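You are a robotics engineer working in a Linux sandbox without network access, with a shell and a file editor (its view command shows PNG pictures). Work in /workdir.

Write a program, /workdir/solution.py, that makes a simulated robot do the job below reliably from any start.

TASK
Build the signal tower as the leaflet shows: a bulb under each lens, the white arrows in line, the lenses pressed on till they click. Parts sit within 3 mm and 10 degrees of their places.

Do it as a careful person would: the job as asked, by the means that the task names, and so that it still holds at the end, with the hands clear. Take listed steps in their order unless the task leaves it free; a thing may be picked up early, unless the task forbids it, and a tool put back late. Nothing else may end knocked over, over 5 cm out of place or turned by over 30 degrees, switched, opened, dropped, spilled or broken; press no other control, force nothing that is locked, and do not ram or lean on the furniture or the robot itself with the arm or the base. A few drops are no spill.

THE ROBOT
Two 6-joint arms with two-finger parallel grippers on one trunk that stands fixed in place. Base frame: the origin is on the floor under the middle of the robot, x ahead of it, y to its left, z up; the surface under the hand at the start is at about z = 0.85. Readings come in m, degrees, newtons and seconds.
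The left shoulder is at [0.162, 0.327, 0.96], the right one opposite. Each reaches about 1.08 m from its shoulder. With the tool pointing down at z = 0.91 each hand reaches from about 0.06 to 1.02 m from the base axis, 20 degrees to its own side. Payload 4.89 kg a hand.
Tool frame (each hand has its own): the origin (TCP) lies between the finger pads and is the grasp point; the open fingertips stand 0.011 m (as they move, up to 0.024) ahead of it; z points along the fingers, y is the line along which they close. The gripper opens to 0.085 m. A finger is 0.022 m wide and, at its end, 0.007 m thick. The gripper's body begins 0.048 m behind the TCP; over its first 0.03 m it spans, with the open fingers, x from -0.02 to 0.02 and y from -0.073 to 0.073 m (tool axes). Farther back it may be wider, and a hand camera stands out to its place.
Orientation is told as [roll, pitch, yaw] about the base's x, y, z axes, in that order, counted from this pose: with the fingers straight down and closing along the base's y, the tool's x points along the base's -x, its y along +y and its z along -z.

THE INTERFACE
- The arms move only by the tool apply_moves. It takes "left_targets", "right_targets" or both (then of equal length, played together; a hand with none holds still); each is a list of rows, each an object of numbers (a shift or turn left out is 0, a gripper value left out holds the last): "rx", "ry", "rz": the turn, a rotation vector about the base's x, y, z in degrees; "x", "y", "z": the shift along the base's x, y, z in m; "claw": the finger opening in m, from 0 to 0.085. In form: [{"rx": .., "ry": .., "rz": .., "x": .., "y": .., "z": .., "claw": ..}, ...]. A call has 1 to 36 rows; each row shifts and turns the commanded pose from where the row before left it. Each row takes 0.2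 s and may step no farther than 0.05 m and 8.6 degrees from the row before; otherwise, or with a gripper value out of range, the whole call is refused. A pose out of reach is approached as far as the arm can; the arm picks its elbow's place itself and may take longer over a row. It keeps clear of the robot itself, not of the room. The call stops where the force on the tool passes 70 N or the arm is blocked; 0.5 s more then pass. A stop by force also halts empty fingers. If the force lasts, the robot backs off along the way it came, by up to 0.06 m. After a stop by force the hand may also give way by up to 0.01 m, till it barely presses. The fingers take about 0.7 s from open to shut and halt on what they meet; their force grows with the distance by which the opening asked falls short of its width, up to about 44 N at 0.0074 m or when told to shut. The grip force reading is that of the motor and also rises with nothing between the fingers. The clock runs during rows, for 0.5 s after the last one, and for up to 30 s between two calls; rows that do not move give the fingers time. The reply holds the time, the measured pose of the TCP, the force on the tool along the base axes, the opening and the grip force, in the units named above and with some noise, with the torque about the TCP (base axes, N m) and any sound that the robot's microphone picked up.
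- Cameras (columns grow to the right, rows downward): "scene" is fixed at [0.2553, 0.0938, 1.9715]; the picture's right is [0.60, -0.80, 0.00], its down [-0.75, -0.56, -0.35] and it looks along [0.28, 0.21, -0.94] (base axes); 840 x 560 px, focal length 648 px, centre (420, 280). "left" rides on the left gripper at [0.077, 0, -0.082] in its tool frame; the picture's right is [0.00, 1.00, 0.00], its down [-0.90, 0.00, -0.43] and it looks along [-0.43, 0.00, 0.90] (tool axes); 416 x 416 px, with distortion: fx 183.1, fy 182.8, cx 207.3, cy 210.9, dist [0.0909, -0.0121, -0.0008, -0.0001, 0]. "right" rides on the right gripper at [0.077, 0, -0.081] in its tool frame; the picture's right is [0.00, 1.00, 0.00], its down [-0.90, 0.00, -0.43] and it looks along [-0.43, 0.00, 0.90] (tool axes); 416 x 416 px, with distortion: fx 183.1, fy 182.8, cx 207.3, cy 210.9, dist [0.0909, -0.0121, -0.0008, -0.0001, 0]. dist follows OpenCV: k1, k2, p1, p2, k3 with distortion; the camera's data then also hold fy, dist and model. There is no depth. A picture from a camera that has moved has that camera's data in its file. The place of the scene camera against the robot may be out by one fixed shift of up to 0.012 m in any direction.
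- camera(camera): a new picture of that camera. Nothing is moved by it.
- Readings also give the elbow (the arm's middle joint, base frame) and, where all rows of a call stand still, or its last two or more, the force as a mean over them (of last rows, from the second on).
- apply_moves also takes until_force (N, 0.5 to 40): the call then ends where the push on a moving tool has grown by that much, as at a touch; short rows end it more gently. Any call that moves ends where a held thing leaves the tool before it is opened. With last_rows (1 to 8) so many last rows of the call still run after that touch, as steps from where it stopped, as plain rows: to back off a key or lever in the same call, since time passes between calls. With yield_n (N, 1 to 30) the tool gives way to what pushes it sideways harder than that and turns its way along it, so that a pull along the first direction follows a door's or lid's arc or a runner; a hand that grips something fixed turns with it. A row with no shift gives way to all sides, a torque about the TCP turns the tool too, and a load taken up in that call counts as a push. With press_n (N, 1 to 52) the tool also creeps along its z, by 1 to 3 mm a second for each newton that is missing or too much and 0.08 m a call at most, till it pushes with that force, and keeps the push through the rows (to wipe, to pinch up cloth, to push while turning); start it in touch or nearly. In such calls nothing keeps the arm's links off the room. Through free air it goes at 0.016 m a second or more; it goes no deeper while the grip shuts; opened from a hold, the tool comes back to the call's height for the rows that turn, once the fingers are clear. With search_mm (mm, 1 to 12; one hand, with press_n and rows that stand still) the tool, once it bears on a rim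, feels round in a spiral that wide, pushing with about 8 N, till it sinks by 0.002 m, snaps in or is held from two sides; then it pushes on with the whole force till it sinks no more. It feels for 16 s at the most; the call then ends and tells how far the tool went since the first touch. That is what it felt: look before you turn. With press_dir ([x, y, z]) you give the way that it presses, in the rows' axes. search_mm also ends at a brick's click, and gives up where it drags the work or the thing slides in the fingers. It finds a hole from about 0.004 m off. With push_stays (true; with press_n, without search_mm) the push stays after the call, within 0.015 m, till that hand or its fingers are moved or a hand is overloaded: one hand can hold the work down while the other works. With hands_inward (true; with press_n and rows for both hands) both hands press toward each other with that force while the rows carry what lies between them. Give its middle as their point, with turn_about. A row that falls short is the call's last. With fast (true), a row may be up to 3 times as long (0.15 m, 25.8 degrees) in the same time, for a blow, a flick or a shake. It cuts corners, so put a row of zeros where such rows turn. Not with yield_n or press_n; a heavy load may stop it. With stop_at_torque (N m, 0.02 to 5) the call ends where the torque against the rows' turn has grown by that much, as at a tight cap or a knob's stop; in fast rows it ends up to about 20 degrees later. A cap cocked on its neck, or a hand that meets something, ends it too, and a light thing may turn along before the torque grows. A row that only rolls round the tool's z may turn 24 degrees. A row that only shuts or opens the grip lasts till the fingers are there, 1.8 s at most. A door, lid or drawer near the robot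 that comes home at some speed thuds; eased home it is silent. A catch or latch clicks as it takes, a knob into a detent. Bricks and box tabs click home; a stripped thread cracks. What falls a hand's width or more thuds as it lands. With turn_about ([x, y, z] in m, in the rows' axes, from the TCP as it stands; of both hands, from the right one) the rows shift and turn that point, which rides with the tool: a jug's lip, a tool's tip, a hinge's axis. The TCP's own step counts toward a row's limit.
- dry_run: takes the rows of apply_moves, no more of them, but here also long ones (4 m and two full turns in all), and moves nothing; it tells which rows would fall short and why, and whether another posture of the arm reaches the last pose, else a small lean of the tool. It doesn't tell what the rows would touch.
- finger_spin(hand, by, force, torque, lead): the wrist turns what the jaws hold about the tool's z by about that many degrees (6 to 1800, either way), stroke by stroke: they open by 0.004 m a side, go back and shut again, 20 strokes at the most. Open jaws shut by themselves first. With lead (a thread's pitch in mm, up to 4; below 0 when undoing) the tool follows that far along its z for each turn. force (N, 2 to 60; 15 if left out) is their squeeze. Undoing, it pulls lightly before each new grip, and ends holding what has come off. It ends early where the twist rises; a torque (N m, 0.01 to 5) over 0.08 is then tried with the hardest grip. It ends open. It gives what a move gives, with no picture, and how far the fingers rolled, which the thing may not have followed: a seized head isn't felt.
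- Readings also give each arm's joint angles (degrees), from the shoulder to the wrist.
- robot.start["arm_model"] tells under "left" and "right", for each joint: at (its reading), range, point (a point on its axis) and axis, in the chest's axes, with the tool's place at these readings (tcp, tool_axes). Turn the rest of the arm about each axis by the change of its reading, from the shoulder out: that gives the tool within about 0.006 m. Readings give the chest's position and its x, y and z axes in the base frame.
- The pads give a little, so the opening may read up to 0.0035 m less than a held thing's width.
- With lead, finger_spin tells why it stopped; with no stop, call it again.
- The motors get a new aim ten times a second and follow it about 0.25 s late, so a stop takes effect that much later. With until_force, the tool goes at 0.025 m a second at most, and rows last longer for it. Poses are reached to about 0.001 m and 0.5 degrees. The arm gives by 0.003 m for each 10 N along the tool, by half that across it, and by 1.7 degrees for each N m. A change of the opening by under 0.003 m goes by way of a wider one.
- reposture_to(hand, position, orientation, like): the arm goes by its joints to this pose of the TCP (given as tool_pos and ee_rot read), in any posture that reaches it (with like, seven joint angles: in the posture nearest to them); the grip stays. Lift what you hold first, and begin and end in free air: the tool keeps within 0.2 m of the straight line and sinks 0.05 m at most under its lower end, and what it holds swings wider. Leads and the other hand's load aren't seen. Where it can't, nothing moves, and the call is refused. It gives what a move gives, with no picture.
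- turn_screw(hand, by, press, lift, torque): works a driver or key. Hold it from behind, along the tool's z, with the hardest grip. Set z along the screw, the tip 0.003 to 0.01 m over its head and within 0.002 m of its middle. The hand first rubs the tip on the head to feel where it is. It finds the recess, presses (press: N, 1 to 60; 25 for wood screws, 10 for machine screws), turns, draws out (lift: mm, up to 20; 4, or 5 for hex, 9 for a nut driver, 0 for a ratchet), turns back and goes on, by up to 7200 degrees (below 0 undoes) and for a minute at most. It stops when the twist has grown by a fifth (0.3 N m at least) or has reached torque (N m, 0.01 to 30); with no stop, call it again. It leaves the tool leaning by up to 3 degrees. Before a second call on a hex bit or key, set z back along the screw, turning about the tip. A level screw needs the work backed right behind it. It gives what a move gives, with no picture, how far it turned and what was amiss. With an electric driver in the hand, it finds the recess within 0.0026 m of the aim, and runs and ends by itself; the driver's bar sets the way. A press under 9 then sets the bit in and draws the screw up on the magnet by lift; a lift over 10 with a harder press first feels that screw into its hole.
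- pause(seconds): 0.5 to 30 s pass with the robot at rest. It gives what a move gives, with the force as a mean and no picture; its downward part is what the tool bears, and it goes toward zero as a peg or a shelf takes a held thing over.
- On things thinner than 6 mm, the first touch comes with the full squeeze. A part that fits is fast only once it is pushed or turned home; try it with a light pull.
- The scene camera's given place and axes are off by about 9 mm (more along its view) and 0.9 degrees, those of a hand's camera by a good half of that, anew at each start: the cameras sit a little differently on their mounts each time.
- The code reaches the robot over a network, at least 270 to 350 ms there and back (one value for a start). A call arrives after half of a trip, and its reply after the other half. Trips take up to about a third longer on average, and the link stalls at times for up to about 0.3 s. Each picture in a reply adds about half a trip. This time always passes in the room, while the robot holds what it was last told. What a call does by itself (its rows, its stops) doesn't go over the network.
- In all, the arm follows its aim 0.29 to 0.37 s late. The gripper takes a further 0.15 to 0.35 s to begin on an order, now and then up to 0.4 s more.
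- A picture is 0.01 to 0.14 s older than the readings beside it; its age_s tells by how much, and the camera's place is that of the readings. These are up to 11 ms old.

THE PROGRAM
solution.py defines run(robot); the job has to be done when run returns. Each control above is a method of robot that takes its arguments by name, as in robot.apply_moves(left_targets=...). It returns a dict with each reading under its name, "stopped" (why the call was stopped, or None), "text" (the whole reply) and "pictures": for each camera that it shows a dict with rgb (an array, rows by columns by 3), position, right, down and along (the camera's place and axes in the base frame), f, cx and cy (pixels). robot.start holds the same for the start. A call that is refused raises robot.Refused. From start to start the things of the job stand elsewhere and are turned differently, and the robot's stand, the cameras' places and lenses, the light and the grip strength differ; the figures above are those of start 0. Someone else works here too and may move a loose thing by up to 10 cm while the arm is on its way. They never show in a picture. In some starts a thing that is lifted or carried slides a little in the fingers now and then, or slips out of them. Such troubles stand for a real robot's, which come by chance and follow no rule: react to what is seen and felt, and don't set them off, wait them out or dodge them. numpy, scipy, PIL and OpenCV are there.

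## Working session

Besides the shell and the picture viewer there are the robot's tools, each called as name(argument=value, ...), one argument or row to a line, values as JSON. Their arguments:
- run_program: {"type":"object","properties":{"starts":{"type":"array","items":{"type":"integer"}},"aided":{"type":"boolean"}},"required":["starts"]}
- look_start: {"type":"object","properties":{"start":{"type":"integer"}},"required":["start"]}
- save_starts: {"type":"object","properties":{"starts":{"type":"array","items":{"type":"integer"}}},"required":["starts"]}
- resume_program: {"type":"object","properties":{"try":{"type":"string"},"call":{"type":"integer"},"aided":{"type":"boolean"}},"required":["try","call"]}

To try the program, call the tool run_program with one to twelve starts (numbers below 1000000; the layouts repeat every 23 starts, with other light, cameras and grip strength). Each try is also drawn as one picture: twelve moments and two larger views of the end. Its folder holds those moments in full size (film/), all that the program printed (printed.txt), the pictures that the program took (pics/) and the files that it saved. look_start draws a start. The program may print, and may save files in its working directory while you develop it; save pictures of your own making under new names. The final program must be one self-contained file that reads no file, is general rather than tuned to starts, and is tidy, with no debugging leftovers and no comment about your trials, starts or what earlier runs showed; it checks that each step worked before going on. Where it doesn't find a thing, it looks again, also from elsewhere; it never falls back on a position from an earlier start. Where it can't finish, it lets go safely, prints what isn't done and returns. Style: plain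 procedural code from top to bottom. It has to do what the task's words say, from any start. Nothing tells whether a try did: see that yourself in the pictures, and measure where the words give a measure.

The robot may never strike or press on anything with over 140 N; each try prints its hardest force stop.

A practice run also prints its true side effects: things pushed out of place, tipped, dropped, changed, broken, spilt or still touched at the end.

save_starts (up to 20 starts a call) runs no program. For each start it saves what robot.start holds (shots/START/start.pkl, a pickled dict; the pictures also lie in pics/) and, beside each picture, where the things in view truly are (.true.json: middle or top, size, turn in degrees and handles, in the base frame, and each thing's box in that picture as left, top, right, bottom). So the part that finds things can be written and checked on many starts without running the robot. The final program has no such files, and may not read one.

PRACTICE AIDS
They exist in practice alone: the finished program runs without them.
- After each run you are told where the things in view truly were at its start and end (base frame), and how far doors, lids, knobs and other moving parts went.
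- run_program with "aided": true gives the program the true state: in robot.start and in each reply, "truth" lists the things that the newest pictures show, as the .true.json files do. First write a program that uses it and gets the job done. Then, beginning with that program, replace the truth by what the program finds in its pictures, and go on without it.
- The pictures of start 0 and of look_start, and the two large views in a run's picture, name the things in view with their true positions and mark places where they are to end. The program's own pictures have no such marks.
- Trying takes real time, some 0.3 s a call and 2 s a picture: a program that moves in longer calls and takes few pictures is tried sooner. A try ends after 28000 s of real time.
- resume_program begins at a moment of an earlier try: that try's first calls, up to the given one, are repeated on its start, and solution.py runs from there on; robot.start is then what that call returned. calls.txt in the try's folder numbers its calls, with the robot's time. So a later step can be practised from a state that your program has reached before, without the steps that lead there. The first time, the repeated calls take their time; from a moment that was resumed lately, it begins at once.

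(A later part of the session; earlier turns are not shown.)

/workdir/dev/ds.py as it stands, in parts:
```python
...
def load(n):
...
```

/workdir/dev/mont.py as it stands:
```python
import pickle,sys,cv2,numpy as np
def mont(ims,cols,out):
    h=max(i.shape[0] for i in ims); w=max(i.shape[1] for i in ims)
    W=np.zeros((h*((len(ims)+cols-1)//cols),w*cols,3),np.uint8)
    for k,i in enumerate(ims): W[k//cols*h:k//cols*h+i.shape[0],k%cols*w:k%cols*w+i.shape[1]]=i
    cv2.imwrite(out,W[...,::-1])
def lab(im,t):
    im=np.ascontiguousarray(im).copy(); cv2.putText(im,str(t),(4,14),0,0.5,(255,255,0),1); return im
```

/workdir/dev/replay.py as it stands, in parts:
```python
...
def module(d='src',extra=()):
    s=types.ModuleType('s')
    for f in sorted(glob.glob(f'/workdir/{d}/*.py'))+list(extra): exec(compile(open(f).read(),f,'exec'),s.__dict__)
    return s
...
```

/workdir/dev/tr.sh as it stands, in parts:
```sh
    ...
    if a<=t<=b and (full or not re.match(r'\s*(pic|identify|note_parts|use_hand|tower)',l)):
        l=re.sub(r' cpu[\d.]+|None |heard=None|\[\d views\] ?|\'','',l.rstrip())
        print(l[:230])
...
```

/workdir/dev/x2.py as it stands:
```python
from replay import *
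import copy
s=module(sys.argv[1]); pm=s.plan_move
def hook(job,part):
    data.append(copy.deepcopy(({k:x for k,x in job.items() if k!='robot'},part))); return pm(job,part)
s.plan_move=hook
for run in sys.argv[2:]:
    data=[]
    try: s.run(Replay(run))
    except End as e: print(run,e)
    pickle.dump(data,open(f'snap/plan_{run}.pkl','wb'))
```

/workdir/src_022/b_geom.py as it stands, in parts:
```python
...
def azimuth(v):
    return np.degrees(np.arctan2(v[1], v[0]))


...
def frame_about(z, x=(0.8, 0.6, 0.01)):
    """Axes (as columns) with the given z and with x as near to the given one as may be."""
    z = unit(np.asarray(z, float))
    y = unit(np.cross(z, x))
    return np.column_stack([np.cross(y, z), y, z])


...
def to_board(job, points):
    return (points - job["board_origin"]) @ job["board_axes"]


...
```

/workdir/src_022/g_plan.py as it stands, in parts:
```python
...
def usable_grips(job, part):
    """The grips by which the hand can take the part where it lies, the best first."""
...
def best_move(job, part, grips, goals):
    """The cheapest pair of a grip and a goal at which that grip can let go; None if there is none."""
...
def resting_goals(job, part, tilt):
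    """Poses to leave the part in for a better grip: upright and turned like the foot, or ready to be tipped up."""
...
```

```bash
cd /workdir && ps aux | grep python | head; cat dev/replay.py; ls runs | tail -15; cat runs/022_start120/printed.txt | head -20; wc runs/022_start120/trace.txt
```

```text
agent     5930  0.0  0.0   4320  2624 ?        S    17:35   0:00 grep python
import sys,glob,pickle,types,numpy as np,cv2
sys.path.insert(0,'/workdir/dev')
from mont import mont,lab
np.set_printoptions(precision=1,suppress=True,linewidth=200)
def module(d='src',extra=()):
    s=types.ModuleType('s')
    for f in sorted(glob.glob(f'/workdir/{d}/*.py'))+list(extra): exec(compile(open(f).read(),f,'exec'),s.__dict__)
    return s
class End(BaseException): pass
class Replay:
    class Refused(Exception): pass
    def __init__(s,run):
        D=pickle.load(open(f'/workdir/runs/{run}/log.pkl','rb')); s.start=D['start']; s.log=D['log']; s.i=0; s.truth=None
    def __getattr__(s,n):
        def f(**k):
            if s.i>=len(s.log) or s.log[s.i][0]!=n: raise End(f'diverged at {s.i+1}')
            r=s.log[s.i][2]; s.i+=1
            if n=='camera': s.truth=r.get('truth'); s.pic=r['pictures'][k['camera']]
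            return r
        return f
020_start60
021_start3
021_start8
022_start111
022_start112
022_start113
022_start114
022_start115
022_start116
022_start117
022_start118
022_start119
022_start120
022_start121
022_start122
The green slipped from the fingers.
The red slipped from the fingers.
The red slipped from the fingers.
The red slipped from the fingers.
The red slipped from the fingers.
The tower is built.
heard [(106, 'snap'), (157, 'snap'), (549, 'snap')]
  446  4669 30839 runs/022_start120/trace.txt
```

```bash
cd /workdir && grep -n "^plan_move\|^set_down\|^insert\|^recover\|^pick_up\|^examine" runs/022_start120/trace.txt | sed 's/cpu[0-9.]*//; s/\[[0-9] views\]//' | cut -c1-240 | tail -60
```

```text
216:examine red(713.9 300.9 875.0 t91 a-46 s0.83) -> [] red(713.9 300.9 875.0 t91 a-46 s0.83) @674s 
222:examine red(688.9 321.7 874.5 t91 a-38 s0.83) ->  red(688.7 321.8 874.6 t90 a-39 s0.83) @682s 
226:plan_move red(688.7 321.8 874.6 t90 a-39 s0.83) -> [grip(0.0 0.0 9.2 lean-67.5 spin-180 w0.067 c15) red(620.5 13.8 875.0 t90 a135)]  @682s 
227:pick_up red(688.7 321.8 874.6 t90 a-39 s0.83)  grip(0.0 0.0 9.2 lean-67.5 spin-180 w0.067 c15) #260 -> True red(688.7 321.6 874.6 t90 a-39 s0.83) @699s 
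228:set_down red(620.5 13.8 875.0 t90 a135) -> True  @722s 
234:examine red(620.5 13.8 875.0 t90 a135) ->  red(629.6 2.9 870.9 t179 a39 s0.87) @736s 
238:plan_move red(629.6 2.9 870.9 t179 a39 s0.87) -> [grip(0.0 0.0 8.9 lean142.5 spin-0 w0.075 c62) red(621.7 -155.9 887.0 t90 a-75)]  @736s 
239:pick_up red(629.6 2.9 870.9 t179 a39 s0.87)  grip(0.0 0.0 8.9 lean142.5 spin-0 w0.075 c62) #277 -> True red(629.6 2.9 870.9 t180 a28 s0.87) @759s 
240:set_down red(621.7 -155.9 887.0 t90 a-75) -> True  @779s 
246:examine red(621.7 -155.9 887.0 t90 a-75) ->  red(628.2 -163.1 886.7 t90 a-75 s0.82) @790s 
250:plan_move red(628.2 -163.1 886.7 t90 a-75 s0.82) -> [grip(3.0 0.0 10.9 lean37.5 spin-0 w0.075 c37) red(621.7 -155.9 883.2 t0 a-45)]  @790s 
251:pick_up red(628.2 -163.1 886.7 t90 a-75 s0.82)  grip(3.0 0.0 10.9 lean37.5 spin-0 w0.075 c37) #294 -> True red(628.3 -163.4 886.5 t89 a-76 s0.82) @809s 
253:set_down red(621.7 -155.9 883.2 t0 a-45) -> False  @809s 
254:recover  -> None  @859s 
274:examine red(630.7 -169.4 882.6 t179 a78 s0.82) ->  red(631.0 -169.7 882.8 t180 a83 s0.85) @872s 
278:plan_move red(631.0 -169.7 882.8 t180 a83 s0.85) -> [grip(-0.0 0.0 1.9 lean-180.0 spin-105 w0.075 c0) red(636.0 -169.9 883.2 t180 a135)]  @872s 
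279:pick_up red(631.0 -169.7 882.8 t180 a83 s0.85)  grip(-0.0 0.0 1.9 lean-180.0 spin-105 w0.075 c0) #327 -> True red(631.0 -169.9 882.9 t180 a-1 s0.85) @895s 
280:set_down red(636.0 -169.9 883.2 t180 a135) -> True  @915s 
286:examine red(636.0 -169.9 883.2 t180 a135) ->  red(634.6 -170.2 882.8 t180 a49 s0.86) @923s 
290:plan_move red(634.6 -170.2 882.8 t180 a49 s0.86) -> [grip(-0.0 0.0 1.9 lean-180.0 spin-105 w0.075 c0) red(636.0 -169.9 883.2 t180 a135)]  @923s 
291:pick_up red(634.6 -170.2 882.8 t180 a49 s0.86)  grip(-0.0 0.0 1.9 lean-180.0 spin-105 w0.075 c0) #344 -> True red(634.7 -170.3 882.8 t180 a2 s0.86) @946s 
292:set_down red(636.0 -169.9 883.2 t180 a135) -> True  @966s 
298:examine red(636.0 -169.9 883.2 t180 a135) ->  red(633.7 -170.3 882.8 t180 a56 s0.85) @974s 
302:plan_move red(633.7 -170.3 882.8 t180 a56 s0.85) -> [grip(-0.0 0.0 1.9 lean-180.0 spin-105 w0.075 c0) red(636.0 -169.9 883.2 t180 a135)]  @974s 
303:pick_up red(633.7 -170.3 882.8 t180 a56 s0.85)  grip(-0.0 0.0 1.9 lean-180.0 spin-105 w0.075 c0) #361 -> True red(633.7 -170.3 882.8 t180 a39 s0.85) @997s 
304:set_down red(636.0 -169.9 883.2 t180 a135) -> True  @1017s 
310:examine red(636.0 -169.9 883.2 t180 a135) ->  red(634.1 -171.2 882.6 t180 a65 s0.85) @1025s 
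314:plan_move red(634.1 -171.2 882.6 t180 a65 s0.85) -> [grip(1.1 0.0 8.9 lean135.0 spin-15 w0.075 c135) red(636.0 -169.9 887.0 t90 a105)]  @1025s 
315:pick_up red(634.1 -171.2 882.6 t180 a65 s0.85)  grip(1.1 0.0 8.9 lean135.0 spin-15 w0.075 c135) #378 -> True red(634.0 -171.1 882.6 t180 a21 s0.85) @1049s 
317:set_down red(636.0 -169.9 887.0 t90 a105) -> False  @1049s 
318:recover  -> None  @1099s 
338:examine red(633.0 -170.6 882.9 t179 a38 s0.82) ->  red(633.2 -171.1 883.0 t180 a89 s0.85) @1112s 
342:plan_move red(633.2 -171.1 883.0 t180 a89 s0.85) -> [grip(-0.0 0.0 1.9 lean-180.0 spin-105 w0.075 c0) red(636.0 -169.9 883.2 t180 a135)]  @1112s 
343:pick_up red(633.2 -171.1 883.0 t180 a89 s0.85)  grip(-0.0 0.0 1.9 lean-180.0 spin-105 w0.075 c0) #411 -> True red(633.3 -171.3 883.1 t180 a36 s0.85) @1135s 
344:set_down red(636.0 -169.9 883.2 t180 a135) -> True  @1155s 
350:examine red(636.0 -169.9 883.2 t180 a135) ->  red(634.3 -171.1 883.0 t180 a43 s0.85) @1163s 
354:plan_move red(634.3 -171.1 883.0 t180 a43 s0.85) -> [grip(-0.0 0.0 1.9 lean-180.0 spin-105 w0.075 c0) red(636.0 -169.9 883.2 t180 a135)]  @1163s 
355:pick_up red(634.3 -171.1 883.0 t180 a43 s0.85)  grip(-0.0 0.0 1.9 lean-180.0 spin-105 w0.075 c0) #428 -> True red(634.2 -171.2 883.1 t180 a20 s0.85) @1186s 
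356:set_down red(636.0 -169.9 883.2 t180 a135) -> True  @1206s 
362:examine red(636.0 -169.9 883.2 t180 a135) ->  red(634.4 -170.4 882.8 t180 a46 s0.85) @1214s 
366:plan_move red(634.4 -170.4 882.8 t180 a46 s0.85) -> [grip(3.0 0.0 3.0 lean142.5 spin-0 w0.075 c35) red(636.0 -169.9 887.0 t90 a-75)]  @1214s 
367:pick_up red(634.4 -170.4 882.8 t180 a46 s0.85)  grip(3.0 0.0 3.0 lean142.5 spin-0 w0.075 c35) #445 -> True red(634.4 -170.4 882.8 t180 a72 s0.85) @1235s 
368:set_down red(636.0 -169.9 887.0 t90 a-75) -> True  @1257s 
374:examine red(636.0 -169.9 887.0 t90 a-75) ->  red(639.5 -169.4 886.8 t90 a-74 s0.83) @1268s 
378:plan_move red(639.5 -169.4 886.8 t90 a-74 s0.83) -> [grip(3.0 0.0 10.9 lean37.5 spin-0 w0.075 c37) red(636.0 -169.9 883.2 t0 a-45)]  @1268s 
379:pick_up red(639.5 -169.4 886.8 t90 a-74 s0.83)  grip(3.0 0.0 10.9 lean37.5 spin-0 w0.075 c37) #462 -> True red(639.5 -169.7 886.6 t90 a-75 s0.83) @1287s 
382:set_down red(636.0 -169.9 883.2 t0 a-45) -> False  @1289s 
385:recover  -> None  @1339s 
405:examine red(647.7 -179.0 883.1 t180 a127 s0.83) ->  red(648.3 -179.3 883.1 t180 a52 s0.85) @1353s 
409:plan_move red(648.3 -179.3 883.1 t180 a52 s0.85) -> [grip(3.0 0.0 3.0 lean142.5 spin-0 w0.075 c77) red(650.2 -184.0 887.0 t90 a105)]  @1353s 
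410:pick_up red(648.3 -179.3 883.1 t180 a52 s0.85)  grip(3.0 0.0 3.0 lean142.5 spin-0 w0.075 c77) #496 -> True red(648.3 -179.2 883.0 t180 a48 s0.85) @1375s 
411:set_down red(650.2 -184.0 887.0 t90 a105) -> True  @1391s 
417:examine red(650.2 -184.0 887.0 t90 a105) ->  red(653.6 -191.2 886.9 t90 a107 s0.81) @1399s 
421:plan_move red(653.6 -191.2 886.9 t90 a107 s0.81) -> [grip(3.0 0.0 10.9 lean37.5 spin-0 w0.075 c37) red(650.2 -184.0 883.2 t0 a105)]  @1399s 
422:pick_up red(653.6 -191.2 886.9 t90 a107 s0.81)  grip(3.0 0.0 10.9 lean37.5 spin-0 w0.075 c37) #512 -> True red(653.4 -191.1 886.8 t90 a107 s0.81) @1421s 
423:set_down red(650.2 -184.0 883.2 t0 a105) -> True  @1442s 
429:examine red(650.2 -184.0 883.2 t0 a105) ->  red(650.3 -183.4 882.5 t0 a107* s0.80) @1452s 
433:plan_move red(650.3 -183.4 882.5 t0 a107* s0.80) -> [grip(0.0 0.0 11.9 lean-0.0 spin-0 w0.075 c0) red(741.4 -77.2 1038.2 t0 a135*)]  @1452s 
434:pick_up red(650.3 -183.4 882.5 t0 a107* s0.80)  grip(0.0 0.0 11.9 lean-0.0 spin-0 w0.075 c0) #529 -> True red(650.3 -183.5 882.4 t0 a107* s0.80) @1470s 
435:insert red(741.4 -77.2 1038.2 t0 a135*) -> True  @1486s 
```

```bash
cd /workdir && while pgrep -f x2.py >/dev/null; do sleep 3; done; ls -la dev/snap | grep plan; cat > dev/t23.py <<'E'
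from replay import *
import time
s=module('src')
D=pickle.load(open('snap/plan_022_start120.pkl','rb'))
for i,(job,part) in enumerate(D):
    if part['axes'][2,2]>-.8: continue
    t=time.time()
    part['axes']=s.frame_about(part['axes'][:,2],s.UP+[0.01,0,0])
    grips=s.usable_grips(job,part)
    print(i,s.to_board(job,part['middle'])*1000,'x axis',part['axes'][:,0],len(grips))
    import collections
    c=collections.Counter()
    for g in grips:
        lean=round(np.degrees(np.arctan2(-g['axes'][0,2],-g['axes'][2,2])),1)
        c[lean]+=1
    print(sorted(c.items()))
    goals=s.resting_goals(job,part,90)
    print([ (tuple(np.round(s.to_board(job,g['middle'])[:2],2).tolist()),round(s.azimuth(g['axes'][:,2])),round(g['cost'])) for g in goals if g['cost']<np.inf])
    m=s.best_move(job,part,grips,goals)
    print(m and (m[0]['cost'],m[1]['cost']),time.time()-t)
E
cd dev; OMP_NUM_THREADS=1 python3 t23.py
```

```text
-rw-r--r-- 1 agent agent      40552 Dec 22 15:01 plan_015_start16.pkl
-rw-r--r-- 1 agent agent  236806182 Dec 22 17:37 plan_022_start111.pkl
-rw-r--r-- 1 agent agent 1157696325 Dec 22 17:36 plan_022_start120.pkl
9 [-135.8  -21.4   20.7] x axis [0.9 0.3 0. ] 2304
[(np.float64(-180.0), 258), (np.float64(-172.5), 237), (np.float64(-165.0), 209), (np.float64(-157.5), 163), (np.float64(-150.0), 135), (np.float64(-142.5), 125), (np.float64(-135.0), 79), (np.float64(127.5), 78), (np.float64(135.0), 87), (np.float64(142.5), 123), (np.float64(150.0), 132), (np.float64(157.5), 182), (np.float64(165.0), 237), (np.float64(172.5), 259)]
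[((-0.15, -0.02), 135, 28), ((-0.15, -0.02), 165, 28), ((-0.15, -0.02), -165, 28), ((-0.15, -0.02), -135, 28), ((-0.15, -0.02), -105, 28), ((-0.15, -0.02), -75, 28), ((-0.15, -0.02), 15, 28), ((-0.15, -0.02), 45, 32), ((-0.15, -0.02), 75, 28), ((-0.15, -0.02), 105, 28), ((-0.13, -0.1), 135, 31), ((-0.13, -0.1), 165, 31), ((-0.13, -0.1), -165, 31), ((-0.13, -0.1), -135, 31), ((-0.13, -0.1), -105, 31), ((-0.13, -0.1), -75, 31), ((-0.13, -0.1), -45, 31), ((-0.13, -0.1), 15, 73), ((-0.13, -0.1), 45, 31), ((-0.13, -0.1), 75, 31), ((-0.13, -0.1), 105, 31), ((-0.03, -0.14), 135, 36), ((-0.03, -0.14), 165, 36), ((-0.03, -0.14), -165, 36), ((-0.03, -0.14), -135, 36), ((-0.03, -0.14), -105, 36), ((-0.03, -0.14), -75, 36), ((-0.03, -0.14), -45, 36), ((-0.03, -0.14), -15, 36), ((-0.03, -0.14), 75, 36), ((-0.03, -0.14), 105, 36), ((-0.15, -0.18), 135, 36), ((-0.15, -0.18), 165, 36), ((-0.15, -0.18), -165, 36), ((-0.15, -0.18), -135, 36), ((-0.15, -0.18), -105, 36), ((-0.15, -0.18), -75, 36), ((-0.15, -0.18), -45, 36), ((-0.15, -0.18), -15, 36), ((-0.15, -0.18), 15, 36), ((-0.15, -0.18), 45, 36), ((-0.15, -0.18), 75, 36), ((-0.15, -0.18), 105, 36)]
(np.float64(62.116895586464764), np.float64(35.80121271537344)) 4.42034912109375
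11 [ -13.7 -143.4   32.6] x axis [0.9 0.4 0. ] 2533
[(np.float64(-180.0), 264), (np.float64(-172.5), 243), (np.float64(-165.0), 217), (np.float64(-157.5), 165), (np.float64(-150.0), 144), (np.float64(-142.5), 125), (np.float64(-135.0), 119), (np.float64(-127.5), 66), (np.float64(127.5), 91), (np.float64(135.0), 105), (np.float64(142.5), 132), (np.float64(150.0), 158), (np.float64(157.5), 198), (np.float64(165.0), 242), (np.float64(172.5), 264)]
[((-0.01, -0.14), 135, 28), ((-0.01, -0.14), 165, 28), ((-0.01, -0.14), -165, 28), ((-0.01, -0.14), -135, 28), ((-0.01, -0.14), -105, 28), ((-0.01, -0.14), -75, 28), ((-0.01, -0.14), -45, 28), ((-0.01, -0.14), -15, 64), ((-0.01, -0.14), 75, 28), ((-0.01, -0.14), 105, 28), ((0.03, -0.2), 135, 31), ((0.03, -0.2), 165, 31), ((0.03, -0.2), -165, 31), ((0.03, -0.2), -135, 31), ((0.03, -0.2), -105, 31), ((0.03, -0.2), -75, 31), ((0.03, -0.2), -45, 31), ((0.03, -0.2), -15, 31), ((0.03, -0.2), 15, 31), ((0.03, -0.2), 45, 31), ((0.03, -0.2), 75, 31), ((0.03, -0.2), 105, 31), ((-0.13, -0.14), 135, 34), ((-0.13, -0.14), 165, 34), ((-0.13, -0.14), -165, 34), ((-0.13, -0.14), -135, 34), ((-0.13, -0.14), -105, 34), ((-0.13, -0.14), -75, 34), ((-0.13, -0.14), -45, 34), ((-0.13, -0.14), -15, 34), ((-0.13, -0.14), 15, 78), ((-0.13, -0.14), 45, 34), ((-0.13, -0.14), 75, 34), ((-0.13, -0.14), 105, 34), ((-0.13, -0.06), 135, 35), ((-0.13, -0.06), 165, 35), ((-0.13, -0.06), -165, 35), ((-0.13, -0.06), -135, 35), ((-0.13, -0.06), -105, 35), ((-0.13, -0.06), -75, 35), ((-0.13, -0.06), 15, 38), ((-0.13, -0.06), 45, 35), ((-0.13, -0.06), 75, 35), ((-0.13, -0.06), 105, 35)]
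None 4.358231544494629
12 [ -10.8 -141.2   32.6] x axis [1.  0.3 0. ] 2503
[(np.float64(-180.0), 261), (np.float64(-172.5), 243), (np.float64(-165.0), 209), (np.float64(-157.5), 160), (np.float64(-150.0), 140), (np.float64(-142.5), 122), (np.float64(-135.0), 119), (np.float64(-127.5), 72), (np.float64(127.5), 91), (np.float64(135.0), 105), (np.float64(142.5), 128), (np.float64(150.0), 151), (np.float64(157.5), 196), (np.float64(165.0), 242), (np.float64(172.5), 264)]
[((-0.01, -0.14), 135, 27), ((-0.01, -0.14), 165, 27), ((-0.01, -0.14), -165, 27), ((-0.01, -0.14), -135, 27), ((-0.01, -0.14), -105, 27), ((-0.01, -0.14), -75, 27), ((-0.01, -0.14), -45, 27), ((-0.01, -0.14), -15, 64), ((-0.01, -0.14), 75, 27), ((-0.01, -0.14), 105, 27), ((0.03, -0.2), 135, 31), ((0.03, -0.2), 165, 31), ((0.03, -0.2), -165, 31), ((0.03, -0.2), -135, 31), ((0.03, -0.2), -105, 31), ((0.03, -0.2), -75, 31), ((0.03, -0.2), -45, 31), ((0.03, -0.2), -15, 31), ((0.03, -0.2), 15, 31), ((0.03, -0.2), 45, 31), ((0.03, -0.2), 75, 31), ((0.03, -0.2), 105, 31), ((-0.13, -0.14), 135, 34), ((-0.13, -0.14), 165, 34), ((-0.13, -0.14), -165, 34), ((-0.13, -0.14), -135, 34), ((-0.13, -0.14), -105, 34), ((-0.13, -0.14), -75, 34), ((-0.13, -0.14), -45, 34), ((-0.13, -0.14), -15, 34), ((-0.13, -0.14), 15, 78), ((-0.13, -0.14), 45, 34), ((-0.13, -0.14), 75, 34), ((-0.13, -0.14), 105, 34), ((-0.13, -0.06), 135, 35), ((-0.13, -0.06), 165, 35), ((-0.13, -0.06), -165, 35), ((-0.13, -0.06), -135, 35), ((-0.13, -0.06), -105, 35), ((-0.13, -0.06), -75, 35), ((-0.13, -0.06), 15, 38), ((-0.13, -0.06), 45, 35), ((-0.13, -0.06), 75, 35), ((-0.13, -0.06), 105, 35)]
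None 4.185754060745239
13 [ -11.4 -141.8   32.6] x axis [0.9 0.4 0. ] 2507
[(np.float64(-180.0), 264), (np.float64(-172.5), 243), (np.float64(-165.0), 209), (np.float64(-157.5), 162), (np.float64(-150.0), 143), (np.float64(-142.5), 120), (np.float64(-135.0), 119), (np.float64(-127.5), 66), (np.float64(127.5), 91), (np.float64(135.0), 105), (np.float64(142.5), 126), (np.float64(150.0), 157), (np.float64(157.5), 196), (np.float64(165.0), 242), (np.float64(172.5), 264)]
[((-0.01, -0.14), 135, 27), ((-0.01, -0.14), 165, 27), ((-0.01, -0.14), -165, 27), ((-0.01, -0.14), -135, 27), ((-0.01, -0.14), -105, 27), ((-0.01, -0.14), -75, 27), ((-0.01, -0.14), -45, 27), ((-0.01, -0.14), -15, 64), ((-0.01, -0.14), 75, 27), ((-0.01, -0.14), 105, 27), ((0.03, -0.2), 135, 31), ((0.03, -0.2), 165, 31), ((0.03, -0.2), -165, 31), ((0.03, -0.2), -135, 31), ((0.03, -0.2), -105, 31), ((0.03, -0.2), -75, 31), ((0.03, -0.2), -45, 31), ((0.03, -0.2), -15, 31), ((0.03, -0.2), 15, 31), ((0.03, -0.2), 45, 31), ((0.03, -0.2), 75, 31), ((0.03, -0.2), 105, 31), ((-0.13, -0.14), 135, 34), ((-0.13, -0.14), 165, 34), ((-0.13, -0.14), -165, 34), ((-0.13, -0.14), -135, 34), ((-0.13, -0.14), -105, 34), ((-0.13, -0.14), -75, 34), ((-0.13, -0.14), -45, 34), ((-0.13, -0.14), -15, 34), ((-0.13, -0.14), 15, 78), ((-0.13, -0.14), 45, 34), ((-0.13, -0.14), 75, 34), ((-0.13, -0.14), 105, 34), ((-0.13, -0.06), 135, 35), ((-0.13, -0.06), 165, 35), ((-0.13, -0.06), -165, 35), ((-0.13, -0.06), -135, 35), ((-0.13, -0.06), -105, 35), ((-0.13, -0.06), -75, 35), ((-0.13, -0.06), 15, 38), ((-0.13, -0.06), 45, 35), ((-0.13, -0.06), 75, 35), ((-0.13, -0.06), 105, 35)]
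None 4.040455341339111
14 [ -10.5 -142.2   32.4] x axis [0.9 0.4 0. ] 2615
[(np.float64(-180.0), 276), (np.float64(-172.5), 258), (np.float64(-165.0), 214), (np.float64(-157.5), 162), (np.float64(-150.0), 144), (np.float64(-142.5), 126), (np.float64(-135.0), 118), (np.float64(-127.5), 69), (np.float64(127.5), 94), (np.float64(135.0), 118), (np.float64(142.5), 140), (np.float64(150.0), 160), (np.float64(157.5), 207), (np.float64(165.0), 253), (np.float64(172.5), 276)]
[((-0.01, -0.14), 135, 27), ((-0.01, -0.14), 165, 27), ((-0.01, -0.14), -165, 27), ((-0.01, -0.14), -135, 27), ((-0.01, -0.14), -105, 27), ((-0.01, -0.14), -75, 27), ((-0.01, -0.14), -45, 27), ((-0.01, -0.14), -15, 64), ((-0.01, -0.14), 75, 27), ((-0.01, -0.14), 105, 27), ((0.03, -0.2), 135, 31), ((0.03, -0.2), 165, 31), ((0.03, -0.2), -165, 31), ((0.03, -0.2), -135, 31), ((0.03, -0.2), -105, 31), ((0.03, -0.2), -75, 31), ((0.03, -0.2), -45, 31), ((0.03, -0.2), -15, 31), ((0.03, -0.2), 15, 31), ((0.03, -0.2), 45, 31), ((0.03, -0.2), 75, 31), ((0.03, -0.2), 105, 31), ((-0.13, -0.14), 135, 34), ((-0.13, -0.14), 165, 34), ((-0.13, -0.14), -165, 34), ((-0.13, -0.14), -135, 34), ((-0.13, -0.14), -105, 34), ((-0.13, -0.14), -75, 34), ((-0.13, -0.14), -45, 34), ((-0.13, -0.14), -15, 34), ((-0.13, -0.14), 15, 78), ((-0.13, -0.14), 45, 34), ((-0.13, -0.14), 75, 34), ((-0.13, -0.14), 105, 34), ((-0.13, -0.06), 135, 35), ((-0.13, -0.06), 165, 35), ((-0.13, -0.06), -165, 35), ((-0.13, -0.06), -135, 35), ((-0.13, -0.06), -105, 35), ((-0.13, -0.06), -75, 35), ((-0.13, -0.06), 15, 38), ((-0.13, -0.06), 45, 35), ((-0.13, -0.06), 75, 35), ((-0.13, -0.06), 105, 35)]
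(np.float64(135.47603077325695), np.float64(27.482978135306254)) 4.300929307937622
15 [ -11.2 -142.8   32.8] x axis [1.  0.3 0. ] 2546
[(np.float64(-180.0), 264), (np.float64(-172.5), 243), (np.float64(-165.0), 209), (np.float64(-157.5), 163), (np.float64(-150.0), 143), (np.float64(-142.5), 136), (np.float64(-135.0), 119), (np.float64(-127.5), 72), (np.float64(127.5), 91), (np.float64(135.0), 105), (np.float64(142.5), 141), (np.float64(150.0), 157), (np.float64(157.5), 197), (np.float64(165.0), 242), (np.float64(172.5), 264)]
[((-0.01, -0.14), 135, 28), ((-0.01, -0.14), 165, 28), ((-0.01, -0.14), -165, 28), ((-0.01, -0.14), -135, 28), ((-0.01, -0.14), -105, 28), ((-0.01, -0.14), -75, 28), ((-0.01, -0.14), -45, 28), ((-0.01, -0.14), -15, 64), ((-0.01, -0.14), 75, 28), ((-0.01, -0.14), 105, 28), ((0.03, -0.2), 135, 31), ((0.03, -0.2), 165, 31), ((0.03, -0.2), -165, 31), ((0.03, -0.2), -135, 31), ((0.03, -0.2), -105, 31), ((0.03, -0.2), -75, 31), ((0.03, -0.2), -45, 31), ((0.03, -0.2), -15, 31), ((0.03, -0.2), 15, 31), ((0.03, -0.2), 45, 31), ((0.03, -0.2), 75, 31), ((0.03, -0.2), 105, 31), ((-0.13, -0.14), 135, 34), ((-0.13, -0.14), 165, 34), ((-0.13, -0.14), -165, 34), ((-0.13, -0.14), -135, 34), ((-0.13, -0.14), -105, 34), ((-0.13, -0.14), -75, 34), ((-0.13, -0.14), -45, 34), ((-0.13, -0.14), -15, 34), ((-0.13, -0.14), 15, 78), ((-0.13, -0.14), 45, 34), ((-0.13, -0.14), 75, 34), ((-0.13, -0.14), 105, 34), ((-0.13, -0.06), 135, 35), ((-0.13, -0.06), 165, 35), ((-0.13, -0.06), -165, 35), ((-0.13, -0.06), -135, 35), ((-0.13, -0.06), -105, 35), ((-0.13, -0.06), -75, 35), ((-0.13, -0.06), 15, 38), ((-0.13, -0.06), 45, 35), ((-0.13, -0.06), 75, 35), ((-0.13, -0.06), 105, 35)]
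None 4.260796546936035
16 [ -10.3 -142.    32.8] x axis [1.  0.3 0. ] 2571
[(np.float64(-180.0), 264), (np.float64(-172.5), 243), (np.float64(-165.0), 204), (np.float64(-157.5), 162), (np.float64(-150.0), 143), (np.float64(-142.5), 136), (np.float64(-135.0), 119), (np.float64(-127.5), 72), (np.float64(127.5), 91), (np.float64(135.0), 105), (np.float64(142.5), 149), (np.float64(150.0), 160), (np.float64(157.5), 206), (np.float64(165.0), 253), (np.float64(172.5), 264)]
[((-0.01, -0.14), 135, 28), ((-0.01, -0.14), 165, 28), ((-0.01, -0.14), -165, 28), ((-0.01, -0.14), -135, 28), ((-0.01, -0.14), -105, 28), ((-0.01, -0.14), -75, 28), ((-0.01, -0.14), -45, 28), ((-0.01, -0.14), -15, 64), ((-0.01, -0.14), 75, 28), ((-0.01, -0.14), 105, 28), ((0.03, -0.2), 135, 31), ((0.03, -0.2), 165, 31), ((0.03, -0.2), -165, 31), ((0.03, -0.2), -135, 31), ((0.03, -0.2), -105, 31), ((0.03, -0.2), -75, 31), ((0.03, -0.2), -45, 31), ((0.03, -0.2), -15, 31), ((0.03, -0.2), 15, 31), ((0.03, -0.2), 45, 31), ((0.03, -0.2), 75, 31), ((0.03, -0.2), 105, 31), ((-0.13, -0.14), 135, 34), ((-0.13, -0.14), 165, 34), ((-0.13, -0.14), -165, 34), ((-0.13, -0.14), -135, 34), ((-0.13, -0.14), -105, 34), ((-0.13, -0.14), -75, 34), ((-0.13, -0.14), -45, 34), ((-0.13, -0.14), -15, 34), ((-0.13, -0.14), 15, 78), ((-0.13, -0.14), 45, 34), ((-0.13, -0.14), 75, 34), ((-0.13, -0.14), 105, 34), ((-0.13, -0.06), 135, 35), ((-0.13, -0.06), 165, 35), ((-0.13, -0.06), -165, 35), ((-0.13, -0.06), -135, 35), ((-0.13, -0.06), -105, 35), ((-0.13, -0.06), -75, 35), ((-0.13, -0.06), 15, 38), ((-0.13, -0.06), 45, 35), ((-0.13, -0.06), 75, 35), ((-0.13, -0.06), 105, 35)]
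None 4.96524715423584
17 [ -10.8 -141.5   32.6] x axis [1.  0.1 0. ] 2534
[(np.float64(-180.0), 261), (np.float64(-172.5), 243), (np.float64(-165.0), 209), (np.float64(-157.5), 162), (np.float64(-150.0), 143), (np.float64(-142.5), 135), (np.float64(-135.0), 119), (np.float64(-127.5), 69), (np.float64(127.5), 91), (np.float64(135.0), 105), (np.float64(142.5), 141), (np.float64(150.0), 152), (np.float64(157.5), 198), (np.float64(165.0), 242), (np.float64(172.5), 264)]
[((-0.01, -0.14), 135, 27), ((-0.01, -0.14), 165, 27), ((-0.01, -0.14), -165, 27), ((-0.01, -0.14), -135, 27), ((-0.01, -0.14), -105, 27), ((-0.01, -0.14), -75, 27), ((-0.01, -0.14), -45, 27), ((-0.01, -0.14), -15, 64), ((-0.01, -0.14), 75, 27), ((-0.01, -0.14), 105, 27), ((0.03, -0.2), 135, 31), ((0.03, -0.2), 165, 31), ((0.03, -0.2), -165, 31), ((0.03, -0.2), -135, 31), ((0.03, -0.2), -105, 31), ((0.03, -0.2), -75, 31), ((0.03, -0.2), -45, 31), ((0.03, -0.2), -15, 31), ((0.03, -0.2), 15, 31), ((0.03, -0.2), 45, 31), ((0.03, -0.2), 75, 31), ((0.03, -0.2), 105, 31), ((-0.13, -0.14), 135, 34), ((-0.13, -0.14), 165, 34), ((-0.13, -0.14), -165, 34), ((-0.13, -0.14), -135, 34), ((-0.13, -0.14), -105, 34), ((-0.13, -0.14), -75, 34), ((-0.13, -0.14), -45, 34), ((-0.13, -0.14), -15, 34), ((-0.13, -0.14), 15, 78), ((-0.13, -0.14), 45, 34), ((-0.13, -0.14), 75, 34), ((-0.13, -0.14), 105, 34), ((-0.13, -0.06), 135, 35), ((-0.13, -0.06), 165, 35), ((-0.13, -0.06), -165, 35), ((-0.13, -0.06), -135, 35), ((-0.13, -0.06), -105, 35), ((-0.13, -0.06), -75, 35), ((-0.13, -0.06), 15, 38), ((-0.13, -0.06), 45, 35), ((-0.13, -0.06), 75, 35), ((-0.13, -0.06), 105, 35)]
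(np.float64(35.07138533905919), np.float64(27.49067286982133)) 4.694071531295776
19 [   5.4 -138.1   32.8] x axis [1.  0.3 0. ] 2380
[(np.float64(-180.0), 261), (np.float64(-172.5), 222), (np.float64(-165.0), 190), (np.float64(-157.5), 156), (np.float64(-150.0), 135), (np.float64(-142.5), 119), (np.float64(-135.0), 98), (np.float64(-127.5), 63), (np.float64(127.5), 84), (np.float64(135.0), 90), (np.float64(142.5), 118), (np.float64(150.0), 139), (np.float64(157.5), 199), (np.float64(165.0), 242), (np.float64(172.5), 264)]
[((0.01, -0.14), 135, 28), ((0.01, -0.14), 165, 28), ((0.01, -0.14), -165, 28), ((0.01, -0.14), -135, 28), ((0.01, -0.14), -105, 28), ((0.01, -0.14), -75, 28), ((0.01, -0.14), -45, 28), ((0.01, -0.14), 15, 45), ((0.01, -0.14), 105, 28), ((-0.03, -0.2), 135, 31), ((-0.03, -0.2), 165, 31), ((-0.03, -0.2), -165, 31), ((-0.03, -0.2), -135, 31), ((-0.03, -0.2), -105, 31), ((-0.03, -0.2), -75, 31), ((-0.03, -0.2), -45, 31), ((-0.03, -0.2), -15, 31), ((-0.03, -0.2), 15, 31), ((-0.03, -0.2), 45, 31), ((-0.03, -0.2), 75, 31), ((-0.03, -0.2), 105, 31), ((-0.13, -0.14), 135, 35), ((-0.13, -0.14), 165, 35), ((-0.13, -0.14), -165, 35), ((-0.13, -0.14), -135, 35), ((-0.13, -0.14), -105, 35), ((-0.13, -0.14), -75, 35), ((-0.13, -0.14), -45, 35), ((-0.13, -0.14), -15, 35), ((-0.13, -0.14), 15, 79), ((-0.13, -0.14), 45, 35), ((-0.13, -0.14), 75, 35), ((-0.13, -0.14), 105, 35), ((-0.13, -0.06), 135, 36), ((-0.13, -0.06), 165, 36), ((-0.13, -0.06), -165, 36), ((-0.13, -0.06), -135, 36), ((-0.13, -0.06), -105, 36), ((-0.13, -0.06), -75, 36), ((-0.13, -0.06), 15, 39), ((-0.13, -0.06), 45, 36), ((-0.13, -0.06), 75, 36), ((-0.13, -0.06), 105, 36)]
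(np.float64(76.63670060885235), np.float64(27.536404220291107)) 4.864878416061401
```

```bash
cd /workdir && grep -n "^insert" runs/022_start111/trace.txt | cut -c1-120; n=$(grep -n "^insert" runs/022_start111/trace.txt | sed -n 3p | cut -d: -f1); sed -n "$((n-6)),$((n+30))p" runs/022_start111/trace.txt | sed 's/cpu[0-9.]*//; s/\[[0-9] views\]//; s/heard=None//' | cut -c1-220; echo; grep -h "^pick_up \(red\|green\|orange\).* w0.0\(67\|73\|55\|61\|49\)" runs/0{15,16,17,18,19,20,21,22}*/trace.txt | cut -c1-200
```

```text
30:insert bulb(813.5 -147.5 952.7 t0 a135*) -> True  @102s cpu0.3
53:insert green(813.4 -147.4 961.7 t0 a135*) -> True  @179s cpu0.3
80:insert bulb(813.6 -147.4 992.7 t0 a135*) -> True  @311s cpu1.0
122:insert bulb(813.5 -147.6 992.7 t0 a135*) -> True  @375s cpu0.3
    identify bulb  [0.916, -0.259, 0.876] 0.0300 -> None  @218s 
plan_move bulb(799.5 -251.9 876.4 t0 a37 s0.85) -> [grip(0.8 0.0 23.2 lean7.5 spin-165 w0.041 c5) bulb(813.6 -147.4 992.7 t0 a135*)]  @218s 
pick_up bulb(799.5 -251.9 876.4 t0 a37 s0.85)  grip(0.8 0.0 23.2 lean7.5 spin-165 w0.041 c5) #83 -> True bulb(799.5 -251.9 876.3 t0 a37 s0.85) @240s 
  note_parts  -> None bulb(720.2 -99.2 864.8 t0 a37 s0.80) bulb(799.5 -251.9 876.4 t0 a37 s0.85) orange(1000.4 -102.0 874.3 t0 a37 s0.69) red(577.2 -142.4 871.4 t179 a20 s0.83) @228s 
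    identify bulb  [0.9, -0.268, 0.876] 0.0300 -> None  @228s 
    identify bulb  [0.964, -0.379, 0.876] 0.0300 -> None  @228s 
insert bulb(813.6 -147.4 992.7 t0 a135*) -> True  @311s 
  pic #89
  measure_load view -> None grip(0.2 -0.1 23.8 lean7.4 spin-165 w0.041 c5)bulb(813.5 -146.3 1015.7 t0 a135) @245s 
  tower -> None [813.531, -147.721, 850.716] @245s 
  lower bulb(813.5 -147.7 992.7 t0 a135*) 0.0130 -> 0.0051  @252s 
    #91 {'until_force': 2} touch pos[0.8155, -0.151, 1.0216] F[0.0, -0.1, 0.1] gap0.0157 
  #92 {'press_n': 6, 'yield_n': 1}  pos[0.8156, -0.1511, 1.0216] F[-1.0, 0.7, 5.2] gap0.0157 
  pic #95
  measure_load view -> None grip(-0.3 -0.4 24.5 lean7.2 spin-165 w0.041 c5)bulb(812.7 -147.4 1015.4 t0 a135) @261s 
  tower -> None [813.449, -147.457, 850.716] @261s 
  lower bulb(814.4 -148.4 992.7 t0 a135*) 0.0130 -> 0.0043  @269s 
    #97 {'until_force': 2} touch pos[0.8154, -0.1514, 1.0215] F[-0.1, -0.1, 0.7] gap0.0157 
  #98 {'press_n': 6, 'yield_n': 1}  pos[0.8153, -0.1514, 1.0214] F[-0.3, -0.4, 6.6] gap0.0157 
  pic #101
  measure_load view -> None grip(-0.3 -0.3 25.0 lean7.4 spin-165 w0.041 c5)bulb(814.3 -146.7 1016.1 t0 a135) @277s 
  tower -> None [813.454, -147.455, 850.716] @277s 
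  lower bulb(814.5 -149.2 992.7 t0 a135*) 0.0130 -> 0.0039  @285s 
    #103 {'until_force': 2} touch pos[0.816, -0.1532, 1.0215] F[-0.3, -0.8, 0.4] gap0.0157 
  #104 {'press_n': 6, 'yield_n': 1}  pos[0.8158, -0.1536, 1.0215] F[1.1, -1.2, 4.2] gap0.0157 
  pic #107
  measure_load view -> None grip(-0.8 -0.2 25.9 lean7.2 spin-165 w0.041 c5)bulb(813.4 -147.9 1015.5 t0 a135) @293s 
  tower -> None [813.497, -147.639, 850.716] @293s 
  lower bulb(813.9 -150.6 992.7 t0 a135*) 0.0130 -> 0.0033  @301s 
    #109 {'until_force': 2} touch pos[0.8163, -0.1546, 1.0218] F[-0.6, 0.7, 0.3] gap0.0157 
  #110 {'press_n': 6, 'yield_n': 1}  pos[0.8163, -0.1546, 1.0218] F[-0.9, 0.4, 5.6] gap0.0157 
  #111 {}  pos[0.8163, -0.1546, 1.0218] F[0.0, 0.4, 0.1] gap0.0296 heard=thud
finish_step  -> False  @325s 
    pic #114
    pic #116
    pic #118
  identify bulb  [0.813, -0.148, 0.993] 0.0200 -> None  @325s 

pick_up red(713.8 300.8 875.1 t90 a-47 s0.83) [2 views] grip(0.0 0.0 9.2 lean-67.5 spin-180 w0.067 c15) #244 -> False red(713.9 300.9 875.0 t91 a-46 s0.83) @668s cpu0.3
pick_up red(688.7 321.8 874.6 t90 a-39 s0.83) [2 views] grip(0.0 0.0 9.2 lean-67.5 spin-180 w0.067 c15) #260 -> True red(688.7 321.6 874.6 t90 a-39 s0.83) @699s cpu0.3
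```

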